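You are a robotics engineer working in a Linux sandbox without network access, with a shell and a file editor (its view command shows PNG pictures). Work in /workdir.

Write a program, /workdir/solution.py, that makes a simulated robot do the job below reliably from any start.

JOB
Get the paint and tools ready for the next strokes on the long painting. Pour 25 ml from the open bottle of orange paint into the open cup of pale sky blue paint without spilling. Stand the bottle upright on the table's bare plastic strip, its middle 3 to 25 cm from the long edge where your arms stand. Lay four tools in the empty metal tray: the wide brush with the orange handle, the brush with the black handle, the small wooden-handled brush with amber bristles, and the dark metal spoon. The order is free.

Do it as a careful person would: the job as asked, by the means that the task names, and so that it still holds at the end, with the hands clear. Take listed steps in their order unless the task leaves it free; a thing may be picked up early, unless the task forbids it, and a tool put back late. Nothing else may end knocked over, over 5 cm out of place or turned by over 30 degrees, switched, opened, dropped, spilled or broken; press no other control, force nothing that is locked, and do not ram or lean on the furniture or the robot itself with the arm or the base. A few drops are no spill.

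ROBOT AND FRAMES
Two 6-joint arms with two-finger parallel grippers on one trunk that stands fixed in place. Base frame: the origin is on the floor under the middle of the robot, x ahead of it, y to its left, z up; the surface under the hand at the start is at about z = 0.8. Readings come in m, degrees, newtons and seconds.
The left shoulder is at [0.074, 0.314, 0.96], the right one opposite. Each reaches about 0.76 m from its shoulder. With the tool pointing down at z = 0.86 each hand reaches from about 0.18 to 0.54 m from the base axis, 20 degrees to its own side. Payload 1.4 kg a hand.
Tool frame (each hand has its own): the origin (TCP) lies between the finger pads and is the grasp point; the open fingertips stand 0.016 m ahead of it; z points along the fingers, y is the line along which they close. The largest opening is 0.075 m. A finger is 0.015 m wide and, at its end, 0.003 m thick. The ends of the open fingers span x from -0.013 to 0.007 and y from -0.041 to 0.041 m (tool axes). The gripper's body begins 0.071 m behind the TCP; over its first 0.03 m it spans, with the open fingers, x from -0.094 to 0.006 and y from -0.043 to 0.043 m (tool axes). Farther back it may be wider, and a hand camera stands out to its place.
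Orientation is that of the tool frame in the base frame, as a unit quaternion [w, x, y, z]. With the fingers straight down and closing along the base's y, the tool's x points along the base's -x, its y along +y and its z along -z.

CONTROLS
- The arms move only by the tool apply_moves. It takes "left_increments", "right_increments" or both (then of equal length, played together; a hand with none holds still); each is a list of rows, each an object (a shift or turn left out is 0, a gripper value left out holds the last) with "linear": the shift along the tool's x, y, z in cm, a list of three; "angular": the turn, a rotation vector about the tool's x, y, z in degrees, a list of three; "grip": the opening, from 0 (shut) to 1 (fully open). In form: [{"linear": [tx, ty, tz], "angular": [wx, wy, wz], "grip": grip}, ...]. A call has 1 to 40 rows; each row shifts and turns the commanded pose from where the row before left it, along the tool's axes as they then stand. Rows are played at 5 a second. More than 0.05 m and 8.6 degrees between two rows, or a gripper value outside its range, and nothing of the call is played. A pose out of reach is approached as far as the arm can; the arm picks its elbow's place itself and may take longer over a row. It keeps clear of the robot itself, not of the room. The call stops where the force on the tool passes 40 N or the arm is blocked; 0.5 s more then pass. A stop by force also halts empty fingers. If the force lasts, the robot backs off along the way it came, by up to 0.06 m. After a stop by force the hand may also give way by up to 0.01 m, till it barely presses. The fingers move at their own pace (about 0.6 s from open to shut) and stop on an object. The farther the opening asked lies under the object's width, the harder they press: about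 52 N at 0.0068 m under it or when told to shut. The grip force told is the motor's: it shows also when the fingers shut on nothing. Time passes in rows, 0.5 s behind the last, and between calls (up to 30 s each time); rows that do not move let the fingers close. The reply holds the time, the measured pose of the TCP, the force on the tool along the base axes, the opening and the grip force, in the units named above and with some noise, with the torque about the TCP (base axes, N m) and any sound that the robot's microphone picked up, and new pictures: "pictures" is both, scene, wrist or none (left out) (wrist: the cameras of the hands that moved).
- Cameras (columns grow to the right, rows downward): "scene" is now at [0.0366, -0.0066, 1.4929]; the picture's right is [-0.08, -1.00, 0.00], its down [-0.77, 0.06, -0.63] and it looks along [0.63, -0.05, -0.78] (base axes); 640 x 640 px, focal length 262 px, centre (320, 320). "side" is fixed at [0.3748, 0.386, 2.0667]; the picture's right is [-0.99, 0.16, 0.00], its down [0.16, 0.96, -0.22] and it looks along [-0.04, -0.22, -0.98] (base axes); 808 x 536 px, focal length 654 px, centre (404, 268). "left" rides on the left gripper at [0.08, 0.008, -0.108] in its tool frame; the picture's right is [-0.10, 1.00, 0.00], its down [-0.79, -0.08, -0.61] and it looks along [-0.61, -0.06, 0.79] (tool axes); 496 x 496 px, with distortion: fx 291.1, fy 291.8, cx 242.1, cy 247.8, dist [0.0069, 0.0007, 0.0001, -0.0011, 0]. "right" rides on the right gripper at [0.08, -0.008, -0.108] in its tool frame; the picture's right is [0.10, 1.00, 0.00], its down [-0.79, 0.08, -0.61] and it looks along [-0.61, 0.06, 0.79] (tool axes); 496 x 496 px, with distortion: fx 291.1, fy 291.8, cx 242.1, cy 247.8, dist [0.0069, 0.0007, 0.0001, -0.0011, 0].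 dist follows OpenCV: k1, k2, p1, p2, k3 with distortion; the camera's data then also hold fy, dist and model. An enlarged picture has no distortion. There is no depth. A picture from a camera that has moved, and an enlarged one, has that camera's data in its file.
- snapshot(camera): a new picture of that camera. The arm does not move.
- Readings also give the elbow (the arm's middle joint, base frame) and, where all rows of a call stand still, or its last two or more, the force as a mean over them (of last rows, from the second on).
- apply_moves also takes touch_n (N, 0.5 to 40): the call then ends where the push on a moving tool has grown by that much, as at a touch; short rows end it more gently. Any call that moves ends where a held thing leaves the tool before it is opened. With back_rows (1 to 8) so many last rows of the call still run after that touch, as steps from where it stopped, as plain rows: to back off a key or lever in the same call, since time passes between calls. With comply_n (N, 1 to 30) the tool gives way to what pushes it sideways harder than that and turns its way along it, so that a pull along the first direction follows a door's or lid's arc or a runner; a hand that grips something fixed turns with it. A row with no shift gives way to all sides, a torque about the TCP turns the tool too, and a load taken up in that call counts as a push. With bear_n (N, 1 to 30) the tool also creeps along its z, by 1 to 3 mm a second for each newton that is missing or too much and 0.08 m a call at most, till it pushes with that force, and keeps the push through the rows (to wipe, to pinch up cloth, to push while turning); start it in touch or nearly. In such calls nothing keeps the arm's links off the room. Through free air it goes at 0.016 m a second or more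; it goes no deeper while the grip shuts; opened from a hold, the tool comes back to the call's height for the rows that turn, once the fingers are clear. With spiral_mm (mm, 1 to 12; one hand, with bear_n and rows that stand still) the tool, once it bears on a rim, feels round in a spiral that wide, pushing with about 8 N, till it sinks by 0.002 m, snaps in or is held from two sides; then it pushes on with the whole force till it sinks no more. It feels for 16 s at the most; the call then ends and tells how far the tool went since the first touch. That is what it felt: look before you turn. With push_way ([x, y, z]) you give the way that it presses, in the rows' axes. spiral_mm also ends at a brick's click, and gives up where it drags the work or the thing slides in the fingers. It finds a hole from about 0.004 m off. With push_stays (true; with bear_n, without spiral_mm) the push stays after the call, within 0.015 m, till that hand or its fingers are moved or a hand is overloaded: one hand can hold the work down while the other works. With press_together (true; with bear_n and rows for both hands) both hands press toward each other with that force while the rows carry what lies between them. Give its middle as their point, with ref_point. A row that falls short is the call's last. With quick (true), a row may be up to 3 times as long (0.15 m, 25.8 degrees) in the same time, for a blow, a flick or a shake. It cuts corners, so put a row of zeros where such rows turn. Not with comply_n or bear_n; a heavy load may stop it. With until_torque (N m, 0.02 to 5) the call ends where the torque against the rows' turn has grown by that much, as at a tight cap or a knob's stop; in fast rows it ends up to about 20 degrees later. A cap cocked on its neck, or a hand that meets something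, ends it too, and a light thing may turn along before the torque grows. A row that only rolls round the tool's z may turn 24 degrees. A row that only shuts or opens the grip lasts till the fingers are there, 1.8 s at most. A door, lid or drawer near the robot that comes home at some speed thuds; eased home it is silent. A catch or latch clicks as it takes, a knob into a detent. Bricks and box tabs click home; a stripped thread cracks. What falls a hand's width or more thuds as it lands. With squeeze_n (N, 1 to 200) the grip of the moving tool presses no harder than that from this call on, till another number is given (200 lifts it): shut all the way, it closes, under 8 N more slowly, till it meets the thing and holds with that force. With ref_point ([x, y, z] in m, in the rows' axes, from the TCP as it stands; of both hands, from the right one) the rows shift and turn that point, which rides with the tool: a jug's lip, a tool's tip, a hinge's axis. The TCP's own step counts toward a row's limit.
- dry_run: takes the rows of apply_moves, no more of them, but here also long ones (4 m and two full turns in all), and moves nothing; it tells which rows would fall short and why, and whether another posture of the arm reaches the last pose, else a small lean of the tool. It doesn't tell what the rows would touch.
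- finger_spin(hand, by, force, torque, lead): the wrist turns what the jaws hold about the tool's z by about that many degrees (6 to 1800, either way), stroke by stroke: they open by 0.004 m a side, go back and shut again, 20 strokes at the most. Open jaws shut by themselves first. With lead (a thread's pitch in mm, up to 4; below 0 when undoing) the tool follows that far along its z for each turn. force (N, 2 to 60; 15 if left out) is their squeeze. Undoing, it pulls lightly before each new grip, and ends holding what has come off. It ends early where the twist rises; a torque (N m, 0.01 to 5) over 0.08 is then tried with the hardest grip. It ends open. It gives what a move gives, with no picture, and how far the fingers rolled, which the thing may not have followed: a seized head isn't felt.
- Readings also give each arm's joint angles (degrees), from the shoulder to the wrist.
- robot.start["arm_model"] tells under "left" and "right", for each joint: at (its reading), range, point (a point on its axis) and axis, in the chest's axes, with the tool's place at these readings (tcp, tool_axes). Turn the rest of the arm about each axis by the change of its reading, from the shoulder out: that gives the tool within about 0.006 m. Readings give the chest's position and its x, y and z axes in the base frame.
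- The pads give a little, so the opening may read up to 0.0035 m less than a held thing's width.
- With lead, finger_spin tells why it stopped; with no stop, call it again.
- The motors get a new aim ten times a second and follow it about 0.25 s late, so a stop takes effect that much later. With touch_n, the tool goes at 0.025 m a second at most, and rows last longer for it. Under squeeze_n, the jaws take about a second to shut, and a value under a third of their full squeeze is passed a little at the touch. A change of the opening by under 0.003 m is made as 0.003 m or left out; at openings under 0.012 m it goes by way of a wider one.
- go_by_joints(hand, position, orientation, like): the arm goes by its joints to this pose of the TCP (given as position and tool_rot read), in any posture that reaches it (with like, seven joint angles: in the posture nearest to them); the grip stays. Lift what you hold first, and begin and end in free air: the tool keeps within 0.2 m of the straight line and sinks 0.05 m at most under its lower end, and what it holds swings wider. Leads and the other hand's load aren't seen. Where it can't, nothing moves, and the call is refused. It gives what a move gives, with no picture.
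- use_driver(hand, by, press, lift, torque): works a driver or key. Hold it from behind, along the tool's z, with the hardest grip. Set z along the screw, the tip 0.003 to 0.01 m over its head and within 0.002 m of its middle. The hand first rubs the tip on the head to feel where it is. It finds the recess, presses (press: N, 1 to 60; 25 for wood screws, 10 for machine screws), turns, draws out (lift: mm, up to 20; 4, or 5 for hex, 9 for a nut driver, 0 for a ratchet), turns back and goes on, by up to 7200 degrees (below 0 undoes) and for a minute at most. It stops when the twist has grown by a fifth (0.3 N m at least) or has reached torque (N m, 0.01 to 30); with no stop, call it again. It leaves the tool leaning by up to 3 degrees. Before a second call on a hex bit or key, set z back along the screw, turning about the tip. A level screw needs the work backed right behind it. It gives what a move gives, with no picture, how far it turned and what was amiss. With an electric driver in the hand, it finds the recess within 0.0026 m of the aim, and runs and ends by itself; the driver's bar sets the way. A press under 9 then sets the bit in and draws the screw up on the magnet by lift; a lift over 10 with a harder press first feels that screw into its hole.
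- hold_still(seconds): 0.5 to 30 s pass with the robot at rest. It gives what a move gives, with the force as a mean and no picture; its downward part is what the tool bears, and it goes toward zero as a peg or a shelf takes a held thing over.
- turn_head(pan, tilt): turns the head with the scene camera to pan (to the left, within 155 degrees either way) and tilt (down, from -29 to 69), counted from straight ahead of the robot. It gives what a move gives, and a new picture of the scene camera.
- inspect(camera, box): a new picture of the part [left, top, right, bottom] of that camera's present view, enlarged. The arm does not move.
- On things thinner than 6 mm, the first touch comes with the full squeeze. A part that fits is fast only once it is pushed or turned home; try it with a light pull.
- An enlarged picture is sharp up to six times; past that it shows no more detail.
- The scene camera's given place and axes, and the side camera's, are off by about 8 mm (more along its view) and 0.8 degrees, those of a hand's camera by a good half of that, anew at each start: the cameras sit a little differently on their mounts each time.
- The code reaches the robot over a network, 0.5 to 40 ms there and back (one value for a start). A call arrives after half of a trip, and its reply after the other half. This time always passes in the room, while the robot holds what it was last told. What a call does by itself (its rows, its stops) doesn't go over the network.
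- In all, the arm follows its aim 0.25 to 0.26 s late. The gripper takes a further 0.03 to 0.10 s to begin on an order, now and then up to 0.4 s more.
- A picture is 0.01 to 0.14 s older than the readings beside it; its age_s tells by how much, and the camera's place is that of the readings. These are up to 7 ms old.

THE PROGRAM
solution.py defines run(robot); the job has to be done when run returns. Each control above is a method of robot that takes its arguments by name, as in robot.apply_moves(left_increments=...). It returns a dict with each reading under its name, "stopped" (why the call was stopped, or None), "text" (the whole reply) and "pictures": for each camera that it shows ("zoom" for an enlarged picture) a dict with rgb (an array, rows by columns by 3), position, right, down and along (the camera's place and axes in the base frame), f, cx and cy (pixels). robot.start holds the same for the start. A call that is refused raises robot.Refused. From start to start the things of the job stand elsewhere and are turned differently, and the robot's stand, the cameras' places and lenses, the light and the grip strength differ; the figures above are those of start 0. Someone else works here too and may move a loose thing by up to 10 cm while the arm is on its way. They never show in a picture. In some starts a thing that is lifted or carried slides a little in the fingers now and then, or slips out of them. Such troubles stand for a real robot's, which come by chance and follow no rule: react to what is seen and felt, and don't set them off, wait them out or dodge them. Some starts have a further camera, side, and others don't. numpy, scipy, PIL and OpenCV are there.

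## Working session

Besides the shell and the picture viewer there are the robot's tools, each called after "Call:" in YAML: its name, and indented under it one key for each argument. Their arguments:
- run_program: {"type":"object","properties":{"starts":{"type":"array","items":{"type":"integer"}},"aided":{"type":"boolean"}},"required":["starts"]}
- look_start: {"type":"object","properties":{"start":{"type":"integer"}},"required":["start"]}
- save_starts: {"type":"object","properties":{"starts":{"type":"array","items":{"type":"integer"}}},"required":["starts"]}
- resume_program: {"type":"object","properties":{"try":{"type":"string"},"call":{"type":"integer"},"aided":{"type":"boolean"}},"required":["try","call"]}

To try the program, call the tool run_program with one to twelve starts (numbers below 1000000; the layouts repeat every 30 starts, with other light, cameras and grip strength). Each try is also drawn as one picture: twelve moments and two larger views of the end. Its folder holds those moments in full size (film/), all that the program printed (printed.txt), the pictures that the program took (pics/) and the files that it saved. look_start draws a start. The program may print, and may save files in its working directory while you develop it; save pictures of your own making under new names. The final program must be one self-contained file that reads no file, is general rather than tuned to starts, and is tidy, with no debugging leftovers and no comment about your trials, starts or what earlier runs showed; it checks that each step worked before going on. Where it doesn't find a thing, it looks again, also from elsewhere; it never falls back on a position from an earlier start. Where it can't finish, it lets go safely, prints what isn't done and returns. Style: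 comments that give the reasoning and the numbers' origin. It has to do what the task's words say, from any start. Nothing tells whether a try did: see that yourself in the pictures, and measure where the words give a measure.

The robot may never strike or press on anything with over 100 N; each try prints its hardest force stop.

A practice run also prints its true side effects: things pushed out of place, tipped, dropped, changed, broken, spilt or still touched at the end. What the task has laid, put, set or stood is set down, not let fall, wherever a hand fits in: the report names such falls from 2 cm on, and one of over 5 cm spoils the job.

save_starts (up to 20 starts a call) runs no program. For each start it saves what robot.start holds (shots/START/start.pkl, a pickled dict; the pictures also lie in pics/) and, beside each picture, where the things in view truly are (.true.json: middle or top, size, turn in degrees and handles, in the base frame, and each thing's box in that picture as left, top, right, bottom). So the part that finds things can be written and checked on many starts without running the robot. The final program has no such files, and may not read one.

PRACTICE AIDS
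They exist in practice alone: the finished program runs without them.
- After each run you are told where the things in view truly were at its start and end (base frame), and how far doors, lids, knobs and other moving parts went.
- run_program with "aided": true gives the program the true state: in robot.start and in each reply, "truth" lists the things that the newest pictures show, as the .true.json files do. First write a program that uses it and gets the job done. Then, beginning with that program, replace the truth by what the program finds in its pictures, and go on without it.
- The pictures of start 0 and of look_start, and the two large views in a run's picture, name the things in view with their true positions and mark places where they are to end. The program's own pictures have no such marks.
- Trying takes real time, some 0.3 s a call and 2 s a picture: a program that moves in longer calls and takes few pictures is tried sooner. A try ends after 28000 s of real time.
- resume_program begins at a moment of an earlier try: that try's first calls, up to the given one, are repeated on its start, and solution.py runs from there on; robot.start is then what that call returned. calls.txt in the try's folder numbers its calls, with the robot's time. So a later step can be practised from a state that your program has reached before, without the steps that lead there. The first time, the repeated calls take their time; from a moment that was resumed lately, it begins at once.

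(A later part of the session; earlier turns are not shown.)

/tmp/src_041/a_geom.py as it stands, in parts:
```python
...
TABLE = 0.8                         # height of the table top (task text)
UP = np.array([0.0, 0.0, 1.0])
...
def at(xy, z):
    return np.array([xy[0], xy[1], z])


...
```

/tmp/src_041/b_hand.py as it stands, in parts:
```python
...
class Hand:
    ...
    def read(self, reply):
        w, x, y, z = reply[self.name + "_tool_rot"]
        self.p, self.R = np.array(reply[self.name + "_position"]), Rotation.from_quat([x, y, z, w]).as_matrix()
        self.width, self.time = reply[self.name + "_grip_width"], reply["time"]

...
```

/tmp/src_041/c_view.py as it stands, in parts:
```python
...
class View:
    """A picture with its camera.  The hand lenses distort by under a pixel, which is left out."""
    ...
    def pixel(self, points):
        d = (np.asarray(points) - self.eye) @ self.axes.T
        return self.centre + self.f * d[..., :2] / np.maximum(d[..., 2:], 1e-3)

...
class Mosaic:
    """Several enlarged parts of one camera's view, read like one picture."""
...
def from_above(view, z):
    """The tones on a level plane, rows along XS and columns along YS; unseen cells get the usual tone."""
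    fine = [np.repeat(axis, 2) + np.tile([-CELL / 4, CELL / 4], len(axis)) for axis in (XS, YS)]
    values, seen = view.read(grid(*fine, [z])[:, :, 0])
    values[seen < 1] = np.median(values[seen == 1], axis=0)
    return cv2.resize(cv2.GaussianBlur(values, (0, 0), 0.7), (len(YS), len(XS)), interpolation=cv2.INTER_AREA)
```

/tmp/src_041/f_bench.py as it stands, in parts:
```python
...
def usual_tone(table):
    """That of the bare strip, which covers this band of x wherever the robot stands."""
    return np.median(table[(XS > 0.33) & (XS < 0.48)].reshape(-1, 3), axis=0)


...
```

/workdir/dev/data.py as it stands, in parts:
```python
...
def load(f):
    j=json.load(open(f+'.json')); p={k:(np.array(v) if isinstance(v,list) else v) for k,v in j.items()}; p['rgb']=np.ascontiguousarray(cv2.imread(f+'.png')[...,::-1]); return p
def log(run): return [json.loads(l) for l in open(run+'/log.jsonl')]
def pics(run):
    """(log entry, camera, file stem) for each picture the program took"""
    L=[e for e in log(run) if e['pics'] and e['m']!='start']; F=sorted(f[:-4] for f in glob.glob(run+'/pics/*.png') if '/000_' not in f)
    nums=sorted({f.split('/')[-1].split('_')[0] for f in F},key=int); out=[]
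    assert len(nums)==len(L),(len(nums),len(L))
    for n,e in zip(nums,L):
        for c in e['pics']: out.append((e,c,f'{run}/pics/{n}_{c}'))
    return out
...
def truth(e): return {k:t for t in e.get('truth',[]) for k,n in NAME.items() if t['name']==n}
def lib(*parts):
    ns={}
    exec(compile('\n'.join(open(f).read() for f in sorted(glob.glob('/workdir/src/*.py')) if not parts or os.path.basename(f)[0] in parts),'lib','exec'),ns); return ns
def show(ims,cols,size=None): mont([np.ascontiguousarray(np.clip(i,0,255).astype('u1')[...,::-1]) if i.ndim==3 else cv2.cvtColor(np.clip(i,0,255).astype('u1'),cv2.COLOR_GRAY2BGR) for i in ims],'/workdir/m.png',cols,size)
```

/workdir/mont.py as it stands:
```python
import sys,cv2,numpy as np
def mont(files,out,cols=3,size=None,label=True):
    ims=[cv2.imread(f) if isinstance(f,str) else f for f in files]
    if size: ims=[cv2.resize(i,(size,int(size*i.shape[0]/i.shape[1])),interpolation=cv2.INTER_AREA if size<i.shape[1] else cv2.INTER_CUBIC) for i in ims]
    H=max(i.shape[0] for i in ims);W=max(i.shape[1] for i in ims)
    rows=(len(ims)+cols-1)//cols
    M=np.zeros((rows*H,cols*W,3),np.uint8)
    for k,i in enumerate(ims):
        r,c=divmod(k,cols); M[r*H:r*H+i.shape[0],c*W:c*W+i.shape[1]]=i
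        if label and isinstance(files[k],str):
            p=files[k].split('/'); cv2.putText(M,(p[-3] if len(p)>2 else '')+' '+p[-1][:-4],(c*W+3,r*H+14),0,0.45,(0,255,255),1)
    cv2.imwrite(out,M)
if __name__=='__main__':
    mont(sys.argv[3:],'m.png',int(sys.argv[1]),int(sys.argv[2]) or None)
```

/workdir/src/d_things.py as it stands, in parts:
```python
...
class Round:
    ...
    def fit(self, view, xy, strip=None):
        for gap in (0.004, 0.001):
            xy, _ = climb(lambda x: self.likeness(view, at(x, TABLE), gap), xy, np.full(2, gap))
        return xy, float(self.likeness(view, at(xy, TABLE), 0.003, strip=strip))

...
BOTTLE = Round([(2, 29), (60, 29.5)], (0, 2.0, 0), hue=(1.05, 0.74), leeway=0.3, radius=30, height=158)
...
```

```bash
cd /workdir && cat src/g_tools.py src/h_bottle.py src/i_run.py
```

```text
# ---------------------------------------------------------------- laying a tool
def lies_in_tray(bench, name):
    """Both its ends are seen inside the tray's rim."""
    ends = np.outer(TOOLS[name].along[[0, -1]], [1, 0, 0])
    return name in bench.place and name not in bench.unseen and bench.in_tray(placed(ends, bench.place[name]), 0.006)


def tray_places(bench, name):
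    lying = [tool_posts(TOOLS[other], bench.place[other]) for other in TOOLS if other != name and other in bench.place]
    lying = [post for posts in lying for post in posts if bench.in_tray(post)]
    return slots(TOOLS[name], bench.place["tray"], np.array(lying))


def halfway_places(bench, name):
    """Free places on the strip, where the other hand can take a tool over; nearer the tray is better."""
    tool, posts, options = TOOLS[name], bench.posts(but=[name]), []
    for slot in grid(bench.edge + np.array([0.12, 0.16]), np.arange(-0.3, 0.31, 0.03), np.arange(0, 360, 45)).reshape(-1, 3):
        room = gaps(placed(np.outer(tool.beads[:, 0], [1, 0, 0]), slot), posts).min() - tool.half.max()
        if room > 0.015 and not bench.in_tray(slot):
            options.append((100 * min(room, 0.03) - 20 * math.dist(slot[:2], bench.place["tray"][:2]) - 20 * abs(slot[1]), slot))
    return sorted(options, key=lambda option: -option[0])


class ToolStep:
    """Takes one tool and lays it in one of the places that the function places gives."""

    def __init__(self, bench, name, hold, places):
        self.bench, self.name, self.hold, self.places = bench, name, hold, places
        self.tool, self.hand, self.origin = TOOLS[name], hold.hand, bench.place[name]
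        self.least = 0.3 * min(self.tool.width(hold.along), self.tool.height)      # shut farther, the fingers are empty
        self.load = None                      # points of the held tool in the tool frame

    def run(self):
        self.take()
        try:
            self.put(*self.carry())
        except Setback:
            if self.holding():                # better back on the table than left in the hand
                self.hand.back_out()
                self.hover(self.origin, self.hold)
                self.put(self.origin, self.hold)
            raise

    def holding(self):
        return self.load is not None and self.hand.width > self.least

    def look(self, pose, reach):
        self.hand.settle(0.004)
        return spot_tool(self.bench.hand_view(self.hand), self.tool, pose, reach, self.hold.along)

    def take(self):
        bench, hand, tool, hold = self.bench, self.hand, self.tool, self.hold
        # The first look allows for the head camera's error, the second for what the way down adds.
        pose = self.origin + at(hand.offset, 0)
        p, R = grasp_pose(pose, hold._replace(lean=max(hold.lean, 18)))
        bench.travel(hand, p + 0.085 * UP, R, opening=OPEN)
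        pose, score = self.look(pose, 0.06)
        bench.confirm(self.name, pose, score)
        hand.offset, hand.way_out = at(pose - self.origin, 0), hand.goal
        if plan_laying(hold, self.places(bench, self.name)) is None:
            raise Setback(f"the {hand.name} hand wouldn't reach far enough with the {self.name}")
        p, R = grasp_pose(pose, hold)
        hand.move(p + 0.035 * UP, R, opening=opening_for(tool, hold))
        pose, score = self.look(pose, 0.02)
        if score < 0.62:
            raise Setback(f"the {self.name} isn't where it was")
        p, R = grasp_pose(pose, hold)
        hand.move(p + 0.035 * UP, R)
        hand.settle()
        hand.way_out = p + 0.06 * UP, R
        hand.touch_down(p[2])
        hand.grip(0, squeeze_n=200)
        if not self.least < hand.width < tool.width(hold.along) + 0.014:
            hand.grip(opening_for(tool, hold))
            raise Setback(f"the fingers didn't close on the {self.name}")
        hand.offset, self.load = at(pose - self.origin, 0), (placed(tool.shell, pose) - p) @ R
        bench.take_up(self.name)
        hand.back_out()

    def hover(self, pose, hold):
        p, R = grasp_pose(pose, hold)
        self.bench.travel(self.hand, p + self.hand.offset + 0.05 * UP, R, self.load)
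        self.hand.settle()

    def carry(self):
        """Over its place, once the tray is seen to be there still; returns that place and the hold."""
        bench = self.bench
        for _ in range(3):
            laying = plan_laying(self.hold, self.places(bench, self.name))
            if laying is None:
                break
            self.hover(*laying[1:])
            tray = bench.place["tray"]
            if tray_stays(bench.view, bench.zoom(corners((*(tray[:2] - 0.2), TABLE), (*(tray[:2] + 0.2), TABLE))), tray):
                return laying[1:]
            if "tray" in bench.look_again(self.hand, 15, self.load, ["tray", *(name for name in TOOLS if name in bench.place)]):
                break
        raise Setback("the tray isn't to be reached or seen")

    def put(self, pose, hold):
        hand = self.hand
        if not self.holding():
            raise Setback(f"the {self.name} has slipped out")
        hand.way_out = hand.goal
        hand.move(hand.goal[0] - 0.01 * UP)
        hand.touch_down(grasp_pose(pose, hold)[0][2])
        hand.grip(hand.width + 0.016)         # no wider, for the neighbours' sake
        self.load = None
        self.bench.put_down(self.name, pose)
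        hand.back_out()


# ---------------------------------------------------------------- pouring, and standing the bottle
AMOUNT, CLOSE_ENOUGH = 25.0, 2.0          # ml; the gauge itself is good to about 1 ml
STILL_DRY = 54                            # degrees of tilt at which no paint leaves the bottle, full to its shoulder
STEEPEST = 95                             # level, plus the error of the arm's readings


def bottle_stands(bench):
    """Seen upright and 3 to 25 cm from the edge, with 2 cm to spare for the camera's error."""
    return "bottle" in bench.place and "bottle" not in bench.unseen and 0.05 < bench.place["bottle"][0] - bench.edge < 0.23


class BottleStep:
    """Takes the bottle, pours what is still to be poured, and stands it on the strip."""

    def __init__(self, bench):
        self.bench, self.hand, self.watcher = bench, bench.left, bench.right
        self.poured = 0.0
        self.seat = self.way = self.twist = self.load = None
        self.aim = None                       # the hand's offset over the cup

    def enough(self):
        return self.poured > AMOUNT - 2 * CLOSE_ENOUGH

    def holding(self):
        return self.load is not None and self.hand.width > 0.025      # the neck, the slimmest part, is 35 mm

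    def run(self):
        self.load = None
        self.take()
        try:
            self.hand.back_out()
            self.hand.settle(0.005)           # its weight takes back most of that lift
            self.check_seat()
            if not self.enough() and "cup" not in self.bench.unseen:
                self.pour()
        finally:
            self.bench.park(self.watcher)
            if self.holding():
                self.stand()

    def take(self):
        bench, hand, origin = self.bench, self.hand, self.bench.place["bottle"]
        plan = plan_hold(hand, origin, bench.posts(but=["bottle"]))
        if plan is None or plan[1] < 0:
            raise Setback("no way to the bottle")
        yaw, self.seat = plan[2:]
        foot, axis = at(origin + hand.offset[:2], TABLE), UP

        def facing(back):                     # the readings' upright is some degrees off the bottle's
            p, R = holding_pose(np.zeros(3), yaw, self.seat, back)
            upright = turned(np.degrees(np.cross(UP, axis)))
            return foot + upright @ p, upright @ R

        bench.travel(hand, *facing(BACKS[0]), opening=OPEN)
        # The fingers have 7 mm to spare a side, so the hand looks three times on its way in.
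        for back, spans in zip(BACKS, ([0.05, 0.05, 0.03], [0.012, 0.012, 0.008], [0.016, 0.008, 0.001])):
            if back < BACKS[0]:
                hand.move(*facing(back), step=0.01)
            hand.settle()
            foot, axis, score = BOTTLE.spot(bench.hand_view(hand), foot, axis, np.diag(spans) @ rot(UP, yaw).T)
            if score < 0.65:
                raise Setback("the bottle isn't where it was")
            if back == BACKS[0]:
                bench.confirm("bottle", foot, score)
            hand.way_out = facing(BACKS[0])
            hand.move(*facing(back), step=0.01)
            hand.settle()
        hand.grip(0, squeeze_n=200)
        if not 0.055 < hand.width < 0.064:    # across its middle it reads 57 to 59 mm
            hand.grip(OPEN)
            raise Setback("the fingers didn't close on the bottle")
        hand.offset, hand.way_out = foot - at(origin, TABLE), (hand.goal[0] + 0.04 * UP, None)
        self.load = bottle_points(self.seat)
        bench.take_up("bottle")

    def slid(self):
        """Whether the bottle has moved between the fingers, by more than the fit's error; then its new seat counts."""
        hand, old = self.hand, self.seat
        seat, score = find_seat(self.bench.picture(hand), hand, old)
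        moved = np.abs(np.subtract(seat, old)) > (6, 0.014, 0.013)
        if score < 0.5 or not moved.any():
            return False
        self.seat = Seat(*np.where(moved, seat, old))
        self.load = bottle_points(self.seat)
        hand.move(hand.goal[0] + max(0, self.seat.height - old.height) * UP)      # it hangs that much lower
        return True

    def check_seat(self):
        self.slid()
        if self.seat.height > 0.105:          # next to the shoulder it could slip out
            raise Setback("the bottle has slid down and has to be taken anew")

    def tipped(self, tilt):
        p, R = pouring_pose(self.bench.place["cup"], self.seat, self.way, self.twist, tilt)
        return p + self.aim, R

    def line_up(self, tilt):
        """Tips the bottle so far and corrects its place by the head camera; False if the cup isn't there any more.

        Bottle and cup are in one picture, so the camera's own error drops out.
        """
        bench, hand, cup = self.bench, self.hand, self.bench.place["cup"]
        self.check_seat()
        hand.move(*self.tipped(tilt), step=0.008, turn=3)
        hand.settle()
        foot, axis = seated(*self.seat)
        foot, axis = hand.p + hand.R @ foot - self.aim, hand.R @ axis
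        view = bench.zoom(np.vstack([at(cup, TABLE) + corners((-0.06, -0.06, 0), (0.06, 0.06, 0.1)),
                                     foot + corners([-0.08] * 3, [0.08] * 3)]))
        seen, score = CUP.fit(view, cup, bench.strip)
        if score < 0.5 or math.dist(seen, cup) > 0.008:
            return False
        line = (foot - view.eye) / np.linalg.norm(foot - view.eye)
        across = heading(bearing(line) + 90)
        seen, seen_axis, score = BOTTLE.spot(view, foot, axis, [0.035 * across, 0.035 * np.cross(line, across), 0.0015 * line])
        if score < 0.45:
            raise Setback("the held bottle doesn't show")
        # The fitted lean is rough, so only half of it is carried on to the lip.
        self.aim = self.aim - (seen - foot) - 0.5 * BOTTLE.height * (seen_axis - axis)
        return True

    def watch(self):
        """The right hand's camera on the cup: a Gauge that is set to zero, or None."""
        bench, robot, cup = self.bench, self.bench.robot, self.bench.place["cup"]
        for p, R in watching_poses(self.watcher, cup, bench.posts())[:3]:
            bench.travel(self.watcher, p + self.watcher.offset, R, opening=OPEN)
            self.watcher.settle(0.004)
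            robot.hold_still(seconds=1)
            gauge = Gauge(robot, cup + self.watcher.offset[:2])
            if gauge.zero():
                return gauge
        return None

    def pour(self):
        bench, hand = self.bench, self.hand
        for _ in range(3):
            plan = plan_pour(hand, bench.place["cup"], self.seat, bench.posts())
            if plan is None:
                break
            (self.way, self.twist), self.aim = plan, hand.offset
            bench.travel(hand, *self.tipped(40), self.load)
            gauge = self.watch() if self.line_up(40) else None
            if gauge is not None and self.line_up(STILL_DRY - 2):
                try:
                    return self.measure_out(gauge)
                finally:
                    hand.move(*self.tipped(40), step=0.012, turn=8)
            hand.move(*self.tipped(40), step=0.012)
            bench.park(self.watcher)
            if bench.look_again(hand, self.seat.lean, self.load, ["cup"]):
                break
        raise Setback("the cup isn't to be reached or read")

    def measure_out(self, gauge):
        """Lets the paint run and reads it again at rest; tops it up if it is short."""
        before, tilt = self.poured, STILL_DRY
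        self.hand.move(*self.tipped(tilt), step=0.008, turn=3)
        self.hand.settle()
        for _ in range(3):
            tilt = self.let_run(gauge, before, tilt)
            self.hand.move(*self.tipped(tilt - 15), turn=8)
            self.bench.robot.hold_still(seconds=1.5)
            readings = [ml for ml in (gauge.poured(tipped=False) for _ in range(3)) if ml is not None]
            self.poured = before + float(np.median(readings)) if readings else self.poured
            if self.poured > AMOUNT - CLOSE_ENOUGH:
                return
            tilt -= 2

    def let_run(self, gauge, before, tilt):
        """Tips in small steps, a picture to each, until the amount is about to be reached; returns the last tilt.

        The bottle's fill sets where the paint starts.  From there each degree gives about 9 ml, and
        1 ml a second more.
        """
        history, doubts, steepest = [], 0, STEEPEST
        while tilt < steepest and doubts < 3:
            p, R = self.tipped(tilt)
            if self.hand.comfort(p - self.hand.offset, R, 0) < 1:
                raise Setback("the hand can't tip the bottle far enough")
            self.hand.move(p, R, turn=3)
            ml = gauge.poured(tipped=True)
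            if ml is None:
                tilt, doubts = tilt - 3, doubts + 1
                continue
            self.poured, doubts = before + max(ml, 0), 0
            history = history[-3:] + [(self.hand.time, self.poured)]
            flow = max(0, np.polyfit(*np.transpose(history), 1)[0]) if len(history) > 2 else 0
            left = AMOUNT - self.poured
            if left < 1.6 * flow + 0.3:       # what runs on until the next picture and while it tips back
                return tilt
            if ml < 3:
                tilt += -3 if self.slid() else 1.5 if tilt < 66 else 0.6
            else:
                steepest = min(steepest, tilt + 12)
                tilt += float(np.clip(0.1 + 0.4 * (min(1.8, 0.4 + left / 6) - flow), -0.5, 0.5))
        raise Setback("the level in the cup doesn't rise as it should")

    def stand(self):
        bench, hand = self.bench, self.hand
        posts = bench.posts()
        for _ in range(5):
            seat = self.seat._replace(lean=min(self.seat.lean, 72))      # beyond, the hand's camera would come down first
            plan = plan_stand(hand, bench.edge, bench.bare, posts, seat) if self.holding() else None
            if plan is None:
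                break
            spot, yaw = plan
            foot = at(spot, TABLE) + hand.offset
            p, R = holding_pose(foot, yaw, seat)
            try:
                hand.back_out()
                bench.travel(hand, p + 0.04 * UP, R, self.load)
                if self.slid():
                    continue
                hand.settle()
                hand.way_out = hand.goal
                hand.touch_down(p[2])
            except Setback as setback:
                print(setback)
                posts = np.vstack([posts, [*spot, 0.0, TABLE + 0.001]])      # try elsewhere
                continue
            hand.way_out = holding_pose(foot, yaw, seat, BACKS[0])
            hand.grip(OPEN)
            self.load = None
            bench.put_down("bottle", spot)
            return hand.back_out()
        raise Setback("the bottle couldn't be stood")


# ---------------------------------------------------------------- the job
TRIES = 6                                 # for each tool and for the bottle


def undone(bench, bottle):
    names = [name for name in TOOLS if not lies_in_tray(bench, name)]
    return names + ["bottle"] * (not (bottle.enough() and bottle_stands(bench)))


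def next_step(bench, bottle, tries):
    """(name, step), both None if nothing more can be done.

    Tools come first, the roomiest one first: each makes room for the rest.  What has only fallen
    into its place is taken up again and set down.
    """
    names = [name for name in (*TOOLS, "bottle") if name in undone(bench, bottle) or name not in bench.set_down]
    names = [name for name in names if name not in bench.unseen and len(tries[name]) < TRIES]
    for places in (tray_places, halfway_places):
        plans = {name: plan_tool(bench.hands, TOOLS[name], bench.place[name], places(bench, name),
                                 bench.posts(but=[name]), [step.hold for step in tries[name]])
                 for name in names if name in TOOLS and "tray" not in bench.unseen
                 and (places is tray_places or not lies_in_tray(bench, name))}
        name = max((name for name in plans if plans[name] is not None), default=None,
                   key=lambda name: (-len(tries[name]), min(plans[name].clearance, 0.012)))
        if "bottle" in names and (name is None or plans[name].clearance < 0.008 and not tries["bottle"]):
            return "bottle", bottle
        if name is not None:
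            return name, ToolStep(bench, name, plans[name].hold, places)
    return None, None


def run(robot):
    bench = Bench(robot)
    bottle, tries = BottleStep(bench), defaultdict(list)
    bench.turn_head(*HEAD_POSES[0])
    for hand in bench.hands:
        bench.picture(hand)                   # over the bright strip, its fingers show best
        hand.way_out = at(hand.p, 1.0), tool_axes(bearing(-hand.R[:, 0]), 15)      # nothing is known yet: over the tallest thing
    while True:
        for hand in bench.hands:
            bench.park(hand)
        try:
            # The pour changes the colour by which the cup is known.
            bench.survey(["tray", "bottle", *TOOLS] + ["cup"] * (not bottle.enough()))
        except (Setback, robot.Refused) as setback:
            print(setback)
        name, step = next_step(bench, bottle, tries)
        if step is None:
            break
        tries[name].append(step)
        try:
            step.run()
        except (Setback, robot.Refused) as setback:
            print(setback)
        if step.holding():
            print(f"The {name} stays in the hand: it couldn't be set down.")
            break
    print(f"Poured {bottle.poured:.1f} ml.")
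    for name in undone(bench, bottle):
        if name in TOOLS:
            print(f"Not done: the {name} isn't in the tray.")
        else:
            print("Not done: the bottle isn't seen standing on the strip." if bottle.enough() else "Not done: the pour.")
```

```bash
cd /workdir && cat dev/log.py dev/e_full.py dev/e_move.py; cat dev/data.py | head -60; ls runs/041_start53; cat runs/041_start53/printed.txt; echo; cat runs/041_start55/printed.txt
```

```text
# ---- development only
import json as _json, time as _time
class Logged:
    def __init__(s,robot):
        s._r=robot; s.start=robot.start; s.Refused=robot.Refused; s.n=0; s.tag=''; s.f=open('log.jsonl','w'); s.last=robot.start; s._w('start',{},robot.start)
    def _w(s,m,k,r):
        d={'n':s.n,'m':m,'tag':s.tag,'k':{a:b for a,b in k.items() if 'incre' not in a},'pics':list(r.get('pictures',{}))}
        d.update({a:b for a,b in r.items() if a not in ('pictures','text','arm_model')})
        s.f.write(_json.dumps(d,default=lambda o:o.tolist())+'\n'); s.f.flush()
    def __getattr__(s,m):
        def call(**k):
            r=getattr(s._r,m)(**k); s.n+=1; s._w(m,k,r); s.last={**s.last,**r}; return r
        return call
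    def truth(s,name):
        return next((t for t in s.last.get('truth',[]) if name in t['name']),None)
import sys as _sys
_F=None; _R=None
_K={'wide brush':'wide orange','black brush':'black mop','small brush':'small amber','spoon':'old spoon','bottle':'squeeze bottle','cup':'blue paint cup','tray':'drip tray','cap':'nozzle cap'}
def _f(x):
    if isinstance(x,(float,np.floating)): return '%.3f'%x
    if isinstance(x,np.ndarray): return np.array2string(x,precision=3,suppress_small=True) if x.size<8 else '..'
    if isinstance(x,(tuple,list)): return '('+' '.join(_f(y) for y in x)+')'
    return str(x)
def P(*a): print('%6.1f'%_R.last['time'],'#%d'%_R.n,*map(_f,a),file=_F,flush=True)
def _t(name):
    t=_R.truth(_K[name]); return '' if not t else 'TRUE %s y%s t%s'%(t['centre'],t['yaw'],t.get('tilt'))
def _wrap(owner,name,after=None,tag=None):
    g=globals(); f=g[name] if owner is None else getattr(owner,name)
    def w(*a,**k):
        old=_R.tag
        if tag: _R.tag=tag if isinstance(tag,str) else tag(*a)
        try: r=f(*a,**k)
        except Setback as e: P('  !!',name,e); raise
        finally: _R.tag=old
        if after: after(r,*a)
        return r
    if owner is None: g[name]=w
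    else: setattr(owner,name,w)
def _by(): return _sys._getframe(3).f_code.co_name
_S={}
_wrap(None,'find_tool',lambda r,v,t,tool,*a:_S.__setitem__([n for n in TOOLS if TOOLS[n] is tool][0][:2],'%.2f'%max(s for p,s in r)))
_wrap(None,'find_tray',lambda r,*a:_S.__setitem__('tray','%.2f'%max(s for p,s in r)))
_wrap(Round,'find',lambda r,s,*a:_S.__setitem__('bo' if s is BOTTLE else 'cup','%.2f'%max(s for p,s in r)))
def _loc(r,b,*a): P('locate',' '.join(k+v[1:] for k,v in _S.items()),'unseen',r,'cap',b.place.get('cap')); _S.clear()
_wrap(Bench,'locate',_loc)
_wrap(Bench,'survey',None,'survey')
_wrap(None,'next_step',lambda r,b,*a:P('NEXT',r[0],(r[1].hand.name[0],*r[1].hold[1:],r[1].places.__name__[:4]) if hasattr(r[1],'hold') else '',b.place.get(r[0]),_t(r[0]) if r[0] else ''))
_wrap(None,'spot_tool',lambda r,*a:_by()=='look' and P('  spot',r))
_wrap(None,'tray_stays',lambda r,*a:r or P('  tray_stays',r))
_wrap(Round,'spot',lambda r,s,v,f,*a:P('  bottle',(r[0]-f)*1000,r[2],_t('bottle')))
_wrap(Round,'fit',lambda r,s,v,f,*a:_by()=='line_up' and P('  cup',(r[0]-f)*1000,r[1],_t('cup')))
_wrap(ToolStep,'take',lambda r,s:P('  taken',s.hand.width,s.hand.offset*1000,_t(s.name)),lambda s:'take '+s.name)
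_wrap(ToolStep,'carry',lambda r,s:P('  over',r[0],r[1].roll,s.hand.width,_t(s.name)),lambda s:'carry '+s.name)
_wrap(ToolStep,'put',lambda r,s,*a:P('  put',_t(s.name)))
def _bz(tag):
    h=_B.hand; old=_R.tag; _R.tag=tag; v=View(_R.snapshot(camera='left')['pictures']['left']); xy=_B.bench.place['bottle']
    _R.inspect(camera='left',box=v.box(at(xy,TABLE)+corners((-0.04,-0.04,-0.03),(0.04,0.04,0.19)))); _R.tag=old
_hv=Bench.hand_view
def _hv2(s,h):
    if _R.tag=='take bottle' and not hasattr(_B,'seen'): _B.seen=1; _bz('b0')
    return _hv(s,h)
_wrap(BottleStep,'__init__',lambda r,s,*a:globals().__setitem__('_B',s))
_wrap(BottleStep,'take',lambda r,s:P('  taken',s.hand.width,tuple(s.seat),s.hand.offset*1000),'take bottle')
_wrap(BottleStep,'line_up',lambda r,s,t:P('  line_up',t,r,s.aim*1000),lambda s,t:'align %d %.1f %d %d'%(t,s.way,s.twist,s.seat.lean))
_wrap(BottleStep,'watch',None,'obs')
_wrap(Gauge,'search',lambda r,g:P('  search',r))
_wrap(Gauge,'zero',lambda r,g:P('  zero',r,g.fit,g.base*1000))
_M=[]
_wrap(BottleStep,'tipped',lambda r,s,t:setattr(s,'_t',t))
_wrap(Gauge,'poured',lambda r,g:_M.append('%.1f:%s'%(_B._t,'X' if r is None else '%.1f'%r)))
def _mo(r,s,*a): P('  pour',' '.join(_M)); _M.clear()
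_wrap(BottleStep,'let_run',_mo,'pour')
_wrap(BottleStep,'measure_out',_mo,'after')
_wrap(None,'plan_stand',lambda r,h,e,b,*a:P('  stand',e,r,r and b(r[0])))
def _st(r,s): P('  stood',_t('bottle'))
_wrap(BottleStep,'stand',_st,'stand')
_SW=[]
_wrap(None,'find_seat',lambda r,*a:_SW.append('%.0f/%.0f/%.0f/%.0f'%(r[0][0],r[0][1]*1e3,r[0][2]*1e3,r[1]*10)))
_wrap(BottleStep,'slid',lambda r,s:r and P('  SLID',tuple(s.seat),_t('bottle'),getattr(s,'_t',0)))
_wrap(BottleStep,'run',lambda r,s:(P('  swings',' '.join(_SW)),_SW.clear()))
_wrap(Bench,'confirm')
_run=run
def run(robot):
    global _F,_R; _F=open('notes.txt','w'); _R=Logged(robot); _run(_R); P('END',' '.join(_M))
import sys as _sys
_F=None; _R=None
_K={'wide brush':'wide orange','black brush':'black mop','small brush':'small amber','spoon':'old spoon','bottle':'squeeze bottle','cup':'blue paint cup','tray':'drip tray','cap':'nozzle cap'}
def _f(x):
    if isinstance(x,(float,np.floating)): return '%.3f'%x
    if isinstance(x,np.ndarray): return np.array2string(x,precision=3,suppress_small=True) if x.size<8 else '..'
    if isinstance(x,(tuple,list)): return '('+' '.join(_f(y) for y in x)+')'
    return str(x)
def P(*a): print('%6.1f'%_R.last['time'],'#%d'%_R.n,*map(_f,a),file=_F,flush=True)
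def _t(name):
    t=_R.truth(_K[name]); return '' if not t else 'TRUE %s y%s t%s'%(t['centre'],t['yaw'],t.get('tilt'))
def _wrap(owner,name,after=None,tag=None):
    g=globals(); f=g[name] if owner is None else getattr(owner,name)
    def w(*a,**k):
        old=_R.tag
        if tag: _R.tag=tag if isinstance(tag,str) else tag(*a)
        try: r=f(*a,**k)
        except Setback as e: P('  !!',name,e); raise
        finally: _R.tag=old
        if after: after(r,*a)
        return r
    if owner is None: g[name]=w
    else: setattr(owner,name,w)
def _by(): return _sys._getframe(3).f_code.co_name
_S={}
_wrap(None,'find_tool',lambda r,v,t,tool,*a:_S.__setitem__([n for n in TOOLS if TOOLS[n] is tool][0][:2],'%.2f'%max(s for p,s in r)))
_wrap(None,'find_tray',lambda r,*a:_S.__setitem__('tray','%.2f'%max(s for p,s in r)))
_wrap(Round,'find',lambda r,s,*a:_S.__setitem__('bo' if s is BOTTLE else 'cup','%.2f'%max(s for p,s in r)))
def _loc(r,b,*a): P('locate',' '.join(k+v[1:] for k,v in _S.items()),'unseen',r,'cap',b.place.get('cap')); _S.clear()
_wrap(Bench,'locate',_loc)
_wrap(Bench,'survey',None,'survey')
_wrap(None,'next_step',lambda r,b,*a:P('NEXT',r[0],(r[1].hand.name[0],*r[1].hold[1:],r[1].places.__name__[:4]) if hasattr(r[1],'hold') else '',b.place.get(r[0]),_t(r[0]) if r[0] else ''))
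_wrap(None,'spot_tool',lambda r,*a:_by()=='look' and P('  spot',r))
_wrap(None,'tray_stays',lambda r,*a:r or P('  tray_stays',r))
_wrap(Round,'spot',lambda r,s,v,f,*a:P('  bottle',(r[0]-f)*1000,r[2],_t('bottle')))
_wrap(Round,'fit',lambda r,s,v,f,*a:_by()=='line_up' and P('  cup',(r[0]-f)*1000,r[1],_t('cup')))
_wrap(ToolStep,'take',lambda r,s:P('  taken',s.hand.width,s.hand.offset*1000,_t(s.name)),lambda s:'take '+s.name)
_wrap(ToolStep,'carry',lambda r,s:P('  over',r[0],r[1].roll,s.hand.width,_t(s.name)),lambda s:'carry '+s.name)
_wrap(ToolStep,'put',lambda r,s,*a:P('  put',_t(s.name)))
def _bz(tag):
    h=_B.hand; old=_R.tag; _R.tag=tag; v=View(_R.snapshot(camera='left')['pictures']['left']); xy=_B.bench.place['bottle']
    _R.inspect(camera='left',box=v.box(at(xy,TABLE)+corners((-0.04,-0.04,-0.03),(0.04,0.04,0.19)))); _R.tag=old
_hv=Bench.hand_view
def _hv2(s,h):
    if _R.tag=='take bottle' and not hasattr(_B,'seen'): _B.seen=1; _bz('b0')
    return _hv(s,h)

_wrap(BottleStep,'__init__',lambda r,s,*a:globals().__setitem__('_B',s))
_wrap(BottleStep,'take',lambda r,s:P('  taken',s.hand.width,tuple(s.seat),s.hand.offset*1000),'take bottle')
_wrap(BottleStep,'line_up',lambda r,s,t:P('  line_up',t,r,s.aim*1000),lambda s,t:'align %d %.1f %d %d'%(t,s.way,s.twist,s.seat.lean))
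_wrap(BottleStep,'watch',None,'obs')
_wrap(Gauge,'search',lambda r,g:P('  search',r))
_wrap(Gauge,'zero',lambda r,g:P('  zero',r,g.fit,g.base*1000))
_M=[]
_wrap(BottleStep,'tipped',lambda r,s,t:setattr(s,'_t',t))
_wrap(Gauge,'poured',lambda r,g:_M.append('%.1f:%s'%(_B._t,'X' if r is None else '%.1f'%r)))
def _mo(r,s,*a): P('  pour',' '.join(_M)); _M.clear()
_wrap(BottleStep,'let_run',_mo,'pour')
_wrap(BottleStep,'measure_out',_mo,'after')
_wrap(None,'plan_stand',lambda r,h,e,b,*a:P('  stand',e,r,r and b(r[0])))
def _st(r,s): P('  stood',_t('bottle'))
_wrap(BottleStep,'stand',_st,'stand')
_SW=[]
_wrap(None,'find_seat',lambda r,*a:_SW.append('%.0f/%.0f/%.0f/%.0f'%(r[0][0],r[0][1]*1e3,r[0][2]*1e3,r[1]*10)))
_wrap(BottleStep,'slid',lambda r,s:r and P('  SLID',tuple(s.seat),_t('bottle'),getattr(s,'_t',0)))
_wrap(BottleStep,'run',lambda r,s:(P('  swings',' '.join(_SW)),_SW.clear()))
_wrap(Bench,'confirm')

_ns=next_step; _done=set(); _rng=None
def _shift(p):
    d=heading(_rng.uniform(0,360))[:2]*_rng.uniform(0.03,0.1); q=np.array(p,float); q[:2]+=d; return q
def next_step(bench,bottle,tries):
    global _rng
    _rng=_rng or np.random.default_rng(int(bench.edge*1e5+bench.place['tray'][0]*1e6))
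    name,step=_ns(bench,bottle,tries)
    if name in ('bottle','spoon','small brush') and name not in _done:
        old=bench.place[name]
        for _ in range(6):
            bench.place[name]=_shift(old)
            if gaps(at(bench.place[name],TABLE)[None],bench.posts(but=[name])).min()<0.04 or bench.place[name][0]<bench.edge+0.04: continue
            n2,s2=_ns(bench,bottle,tries)
            if n2==name: _done.add(name); P('!! FAKE',name,bench.place[name]-old); return n2,s2
        bench.place[name]=old
    if name=='bottle' and 'cup' not in _done:
        old=bench.place['cup']
        for _ in range(50):
            bench.place['cup']=_shift(old)
            if gaps(at(bench.place['cup'],TABLE)[None],bench.posts(but=['cup'])).min()>0.07 and bench.edge+0.06<bench.place['cup'][0]<old[0]+0.02: _done.add('cup'); P('!! FAKE cup',bench.place['cup']-old); break
        else: bench.place['cup']=old
    if name=='black brush' and 'tray' not in _done:
        _done.add('tray'); old=bench.place['tray']; bench.place['tray']=old+(0,-0.06,0); P('!! FAKE tray'); ts=tray_stays
        def once(*a): globals()['tray_stays']=ts; return False
        globals()['tray_stays']=once
    return name,step
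_run=run
def run(robot):
    global _F,_R; _F=open('notes.txt','w'); _R=Logged(robot); _run(_R); P('END',' '.join(_M))
import sys,json,glob,os,numpy as np,cv2
sys.path[:0]=['/workdir','/workdir/dev']
from mont import mont
np.set_printoptions(precision=4,suppress=True,linewidth=200)
def load(f):
    j=json.load(open(f+'.json')); p={k:(np.array(v) if isinstance(v,list) else v) for k,v in j.items()}; p['rgb']=np.ascontiguousarray(cv2.imread(f+'.png')[...,::-1]); return p
def log(run): return [json.loads(l) for l in open(run+'/log.jsonl')]
def pics(run):
    """(log entry, camera, file stem) for each picture the program took"""
    L=[e for e in log(run) if e['pics'] and e['m']!='start']; F=sorted(f[:-4] for f in glob.glob(run+'/pics/*.png') if '/000_' not in f)
    nums=sorted({f.split('/')[-1].split('_')[0] for f in F},key=int); out=[]
    assert len(nums)==len(L),(len(nums),len(L))
    for n,e in zip(nums,L):
        for c in e['pics']: out.append((e,c,f'{run}/pics/{n}_{c}'))
    return out
NAME=dict(bottle='orange squeeze bottle',cup='sky blue paint cup',wide='wide orange brush',black='black mop brush',small='small amber brush',spoon='old spoon',tray='metal drip tray',cap='orange nozzle cap',strip='bare front strip')
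def truth(e): return {k:t for t in e.get('truth',[]) for k,n in NAME.items() if t['name']==n}
def lib(*parts):
    ns={}
    exec(compile('\n'.join(open(f).read() for f in sorted(glob.glob('/workdir/src/*.py')) if not parts or os.path.basename(f)[0] in parts),'lib','exec'),ns); return ns
def show(ims,cols,size=None): mont([np.ascontiguousarray(np.clip(i,0,255).astype('u1')[...,::-1]) if i.ndim==3 else cv2.cvtColor(np.clip(i,0,255).astype('u1'),cv2.COLOR_GRAY2BGR) for i in ims],'/workdir/m.png',cols,size)
calls.txt
film
film.png
log.jsonl
notes.txt
pics
printed.txt
solution.py
the small brush isn't where it was
the spoon isn't where it was
the bottle isn't where it was
Poured 25.6 ml.

the small brush needs a second look
the bottle isn't where it was
the fingers didn't close on the spoon
the spoon isn't where it was
Poured 25.8 ml.
```

```bash
cd /workdir && tail -40 runs/041_start53/notes.txt | cut -c1-220; ls runs/041_start53/pics | tail -30
```

```text
 201.3 #164   spot ([   0.319    0.372 -105.255] 0.888)
 202.6 #166   spot ([   0.317    0.375 -105.117] 0.891)
 215.0 #181   taken 0.009 [4.472 2.878 0.   ] TRUE [0.309, 0.364, 0.855] y72.0 t5
 222.3 #183   over [  0.331  -0.071 179.5  ] 0 0.009 TRUE [0.337, -0.061, 0.846] y-2.0 t2
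 235.6 #199   put TRUE [0.336, -0.063, 0.807] y-2.0 t4
 241.2 #203 locate tray.97 bo.92 wi.83 bl.73 sm.92 sp.85 cup.97 unseen () cap [0.342 0.496]
 241.2 #203 NEXT bottle  [0.457 0.306] TRUE [0.459, 0.306, 0.879] y-34.0 t0
 241.2 #203 NEXT bottle  [0.508 0.388] TRUE [0.459, 0.306, 0.879] y-34.0 t0
 241.2 #203 !! FAKE bottle [0.051 0.081]
 250.3 #205   bottle [51.542 21.94  27.635] 0.448 TRUE [0.459, 0.306, 0.879] y-34.0 t0
 250.3 #205   !! take the bottle isn't where it was
 250.3 #205   !! run the bottle isn't where it was
 253.5 #209 locate tray.97 bo.92 wi.83 bl.74 sm.92 sp.85 cup.97 unseen () cap [0.342 0.496]
 253.5 #209 NEXT bottle  [0.457 0.306] TRUE [0.459, 0.306, 0.879] y-34.0 t0
 253.5 #209 !! FAKE cup [-0.068 -0.023]
 264.3 #212   bottle [-5.937 -3.     4.977] 0.941 TRUE [0.459, 0.306, 0.879] y-34.0 t0
 267.8 #216   bottle [-0.675 -0.025 -0.111] 0.930 TRUE [0.459, 0.306, 0.879] y-34.0 t0
 270.2 #219   bottle [ 5.444 -5.779 -0.515] 0.878 TRUE [0.459, 0.306, 0.879] y-34.0 t0
 273.6 #222   taken 0.059 (69 0.085 0.002) [ 3.304 -5.926  4.351]
 283.5 #232   cup [-1.849  2.991] 0.000 TRUE [0.47, 0.21, 0.847] y-90.0 t0
 283.5 #232   line_up 40 False [ 3.304 -5.926  4.351]
 290.1 #237 locate cup.98 unseen () cap [0.346 0.496]
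 298.8 #242   cup [ 0.412 -0.133] 0.966 TRUE [0.47, 0.21, 0.847] y-90.0 t0
 298.8 #242   bottle [5.195 0.28  3.986] 0.811 TRUE [0.461, 0.267, 0.989] y-81.0 t41
 298.8 #242   line_up 40 True [-1.151 -4.263  2.018]
 306.9 #246   search 0.815
 306.9 #248   zero True [-2.618  1.045  0.658  0.01 ] 60.350
 310.4 #253   cup [0.27  0.014] 0.966 TRUE [0.47, 0.21, 0.847] y-90.0 t0
 310.4 #253   bottle [2.011 2.587 2.958] 0.752 TRUE [0.458, 0.276, 0.961] y-80.0 t53
 310.4 #253   line_up 52 True [-1.335 -4.876  1.559]
 360.3 #379   pour 54.0:-0.2 55.5:0.2 57.0:0.2 58.5:0.2 60.0:0.2 61.5:-0.2 63.0:0.2 64.5:0.2 66.0:0.2 66.6:0.2 67.2:0.6 67.8:0.2 68.4:0.6 69.0:0.6 69.6:0.2 70.2:0.2 70.8:0.6 71.4:0.6 72.0:0.6 72.6:0.6 73.2:0.6 73.8:0.2 7
 363.3 #384   pour 64.5:25.6 64.5:25.6 64.5:25.6
 370.5 #386   stand 0.212 ([0.347 0.095] -55.547) 0.992
 392.4 #407   stood TRUE [0.358, 0.093, 0.879] y-70.0 t0
 392.4 #407   swings 67/84/9/7 68/83/8/7 68/82/7/7 67/89/7/7 70/84/6/6 70/85/6/7 67/90/8/8 68/86/7/7 68/87/8/7 67/88/8/7 68/87/7/7 69/87/6/7 71/84/5/7 68/87/7/7 68/88/8/7 69/85/7/7 68/88/7/7 70/84/5/7 68/87/7/7 68/87/7/8
 397.2 #411 locate tray.97 bo.00 wi.83 bl.73 sm.92 sp.85 unseen (bottle) cap [0.346 0.496]
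 405.2 #416 locate bo.33 unseen (bottle) cap [0.346 0.496]
 408.5 #421 locate bo.61 unseen () cap [0.346 0.496]
 408.5 #421 NEXT None  None 
 408.5 #421 END 
418_zoom.json
418_zoom.png
423_left.json
423_left.png
445_zoom.json
445_zoom.png
446_zoom.json
446_zoom.png
447_zoom.json
447_zoom.png
448_scene.json
448_scene.png
449_zoom.json
449_zoom.png
450_zoom.json
450_zoom.png
451_zoom.json
451_zoom.png
452_scene.json
452_scene.png
453_scene.json
453_scene.png
454_zoom.json
454_zoom.png
455_zoom.json
455_zoom.png
456_zoom.json
456_zoom.png
457_scene.json
457_scene.png
```

```bash
cd /workdir && cat > /tmp/a1.py <<'E'
from data import *
globals().update(lib())
ims=[]
for n in (445,449,454):
    v=View(load(f'runs/041_start53/pics/{n}_zoom'))
    u=v.pixel(np.array([0.358,0.093,0.87])).astype(int)
    ims.append(v.rgb[max(0,u[1]-170):u[1]+170,max(0,u[0]-170):u[0]+170])
for ns in ((445,446,447),(449,450,451),(454,455,456)):
    m=Mosaic([View(load(f'runs/041_start53/pics/{n}_zoom')) for n in ns])
    t=from_above(m,TABLE+0.008); s=usual_tone(t)
    xy,sc=BOTTLE.fit(m,np.array([0.356,0.093]))
    core=m.read(at(xy,TABLE)+np.arange(0.005,0.13,0.008)[:,None]*UP)[0]
    print(xy,sc,BOTTLE.fit(m,xy,s)); print(((core-s)[:,1:]).T.round(2))
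show(ims,3)
E
./py /tmp/a1.py
```

```text
[0.3554 0.0942] 0.8753028161315758 (array([0.3553, 0.0942]), 0.0)
[[ 1.04  0.98  0.94 -0.12 -0.11 -0.12 -0.1   1.27  1.29  1.29  1.21  1.22  1.22  1.2   1.23  0.87]
 [ 0.71  0.54  0.47 -0.16 -0.18 -0.17 -0.16  1.57  1.7   1.73  1.68  1.7   1.68  1.62  1.69  0.58]]
[0.3536 0.0947] 0.8582717073963823 (array([0.3536, 0.0946]), 0.0)
[[ 1.03  1.    0.68 -0.1  -0.1  -0.07  0.16  1.27  1.3   1.26  1.24  1.25  1.24  1.24  1.25  1.14]
 [ 0.65  0.57  0.23 -0.14 -0.14 -0.15 -0.06  1.57  1.76  1.7   1.77  1.75  1.72  1.69  1.71  1.13]]
[0.3569 0.0931] 0.8554009441320389 (array([0.3568, 0.0931]), 0.7289045217007084)
[[ 1.03  0.99  1.01  0.24 -0.09 -0.12 -0.12  0.89  1.27  1.29  1.21  1.21  1.22  1.21  1.21  0.48]
 [ 0.67  0.61  0.61 -0.03 -0.18 -0.16 -0.17  0.58  1.71  1.79  1.64  1.7   1.72  1.68  1.63  0.12]]
```

View /workdir/m.png

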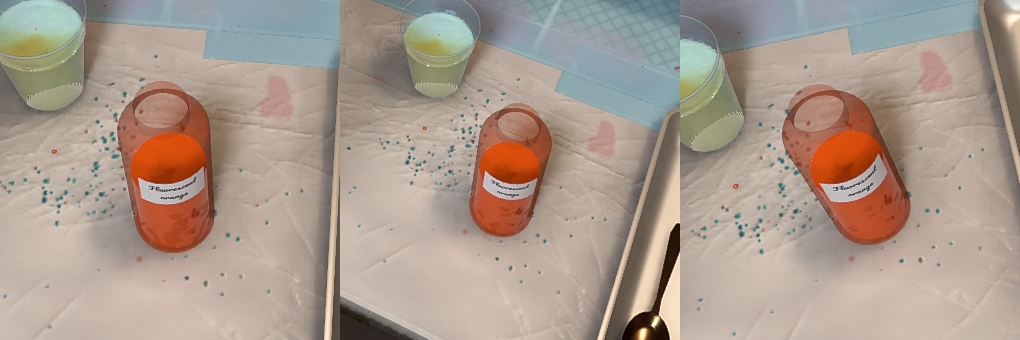

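```bash
cd /workdir && cat > /tmp/a2.py <<'E'
from data import *
globals().update(lib())
rows=[]
for run in sorted(glob.glob('runs/*')):
    if not os.path.exists(run+'/log.jsonl'): continue
    try: P=pics(run)
    except Exception as e: continue
    S=[(e,f) for e,c,f in P if c=='zoom' and e['tag']=='survey' and 'bottle' in truth(e)]
    # first and last surveys
    allS=[(e,f) for e,c,f in P if c=='zoom' and e['tag']=='survey']
    if len(allS)<6 or not S: continue
    for grp in (allS[:3],allS[-3:]):
        T=[truth(e).get('bottle') for e,f in grp]; T=[t for t in T if t]
        if not T or T[0].get('tilt',0)>5: continue
        m=Mosaic([View(load(f)) for e,f in grp]); s=usual_tone(from_above(m,TABLE+0.008))
        xy,sc=BOTTLE.fit(m,np.array(T[0]['centre'][:2]))
        H=np.arange(-0.03,0.04,0.005)
        core=m.read(at(xy,TABLE)+H[:,None]*UP)[0]
        off=np.linalg.norm((core-s)[:,1:]-BOTTLE.hue,axis=-1)
        rows.append((run,xy,sc,off,(core-s)[:,1:]))
print(len(rows))
O=np.array([r[3] for r in rows]); print(H*1000); 
for q in (50,90,97,100): print(q,np.percentile(O,q,axis=0).round(2))
print(np.median([r[4] for r in rows],axis=0).T.round(2))
for idx in ([8,10,11,13],[2,4,6,8],[3,4,5,6],[2,3,4,5,6]):
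    d=np.median(O[:,idx],1); print(idx,np.percentile(d,[50,90,97,100]).round(2),(d>0.3).sum())
print(np.percentile([r[2] for r in rows],[0,5,50]))
E
time ./py /tmp/a2.py
```

```text
93
[-30. -25. -20. -15. -10.  -5.   0.   5.  10.  15.  20.  25.  30.  35.  40.]
50 [0.16 0.09 0.09 0.09 0.1  0.09 0.09 0.09 0.08 0.09 0.09 0.08 0.09 0.1  0.1 ]
90 [0.68 0.24 0.23 0.24 0.24 0.23 0.23 0.22 0.22 0.22 0.22 0.25 0.64 0.9  1.22]
97 [1.22 0.54 0.46 0.39 0.26 0.27 0.36 0.33 0.34 0.34 0.34 0.63 1.11 1.5  1.5 ]
100 [1.37 1.37 1.37 1.32 1.13 0.76 0.71 1.37 1.38 1.39 1.36 1.46 1.45 1.56 1.53]
[[1.   1.04 1.04 1.04 1.04 1.05 1.04 1.04 1.04 1.05 1.05 1.05 1.05 1.05 1.06]
 [0.59 0.72 0.73 0.72 0.71 0.72 0.73 0.72 0.72 0.72 0.7  0.71 0.72 0.75 0.77]]
[8, 10, 11, 13] [0.08 0.24 0.43 1.42] 4
[2, 4, 6, 8] [0.09 0.23 0.3  0.9 ] 3
[3, 4, 5, 6] [0.09 0.24 0.27 0.94] 2
[2, 3, 4, 5, 6] [0.09 0.24 0.27 1.13] 2
[0.0742 0.4215 0.871 ]
real	0m14.221s
user	0m24.586s
sys	0m0.311s
```

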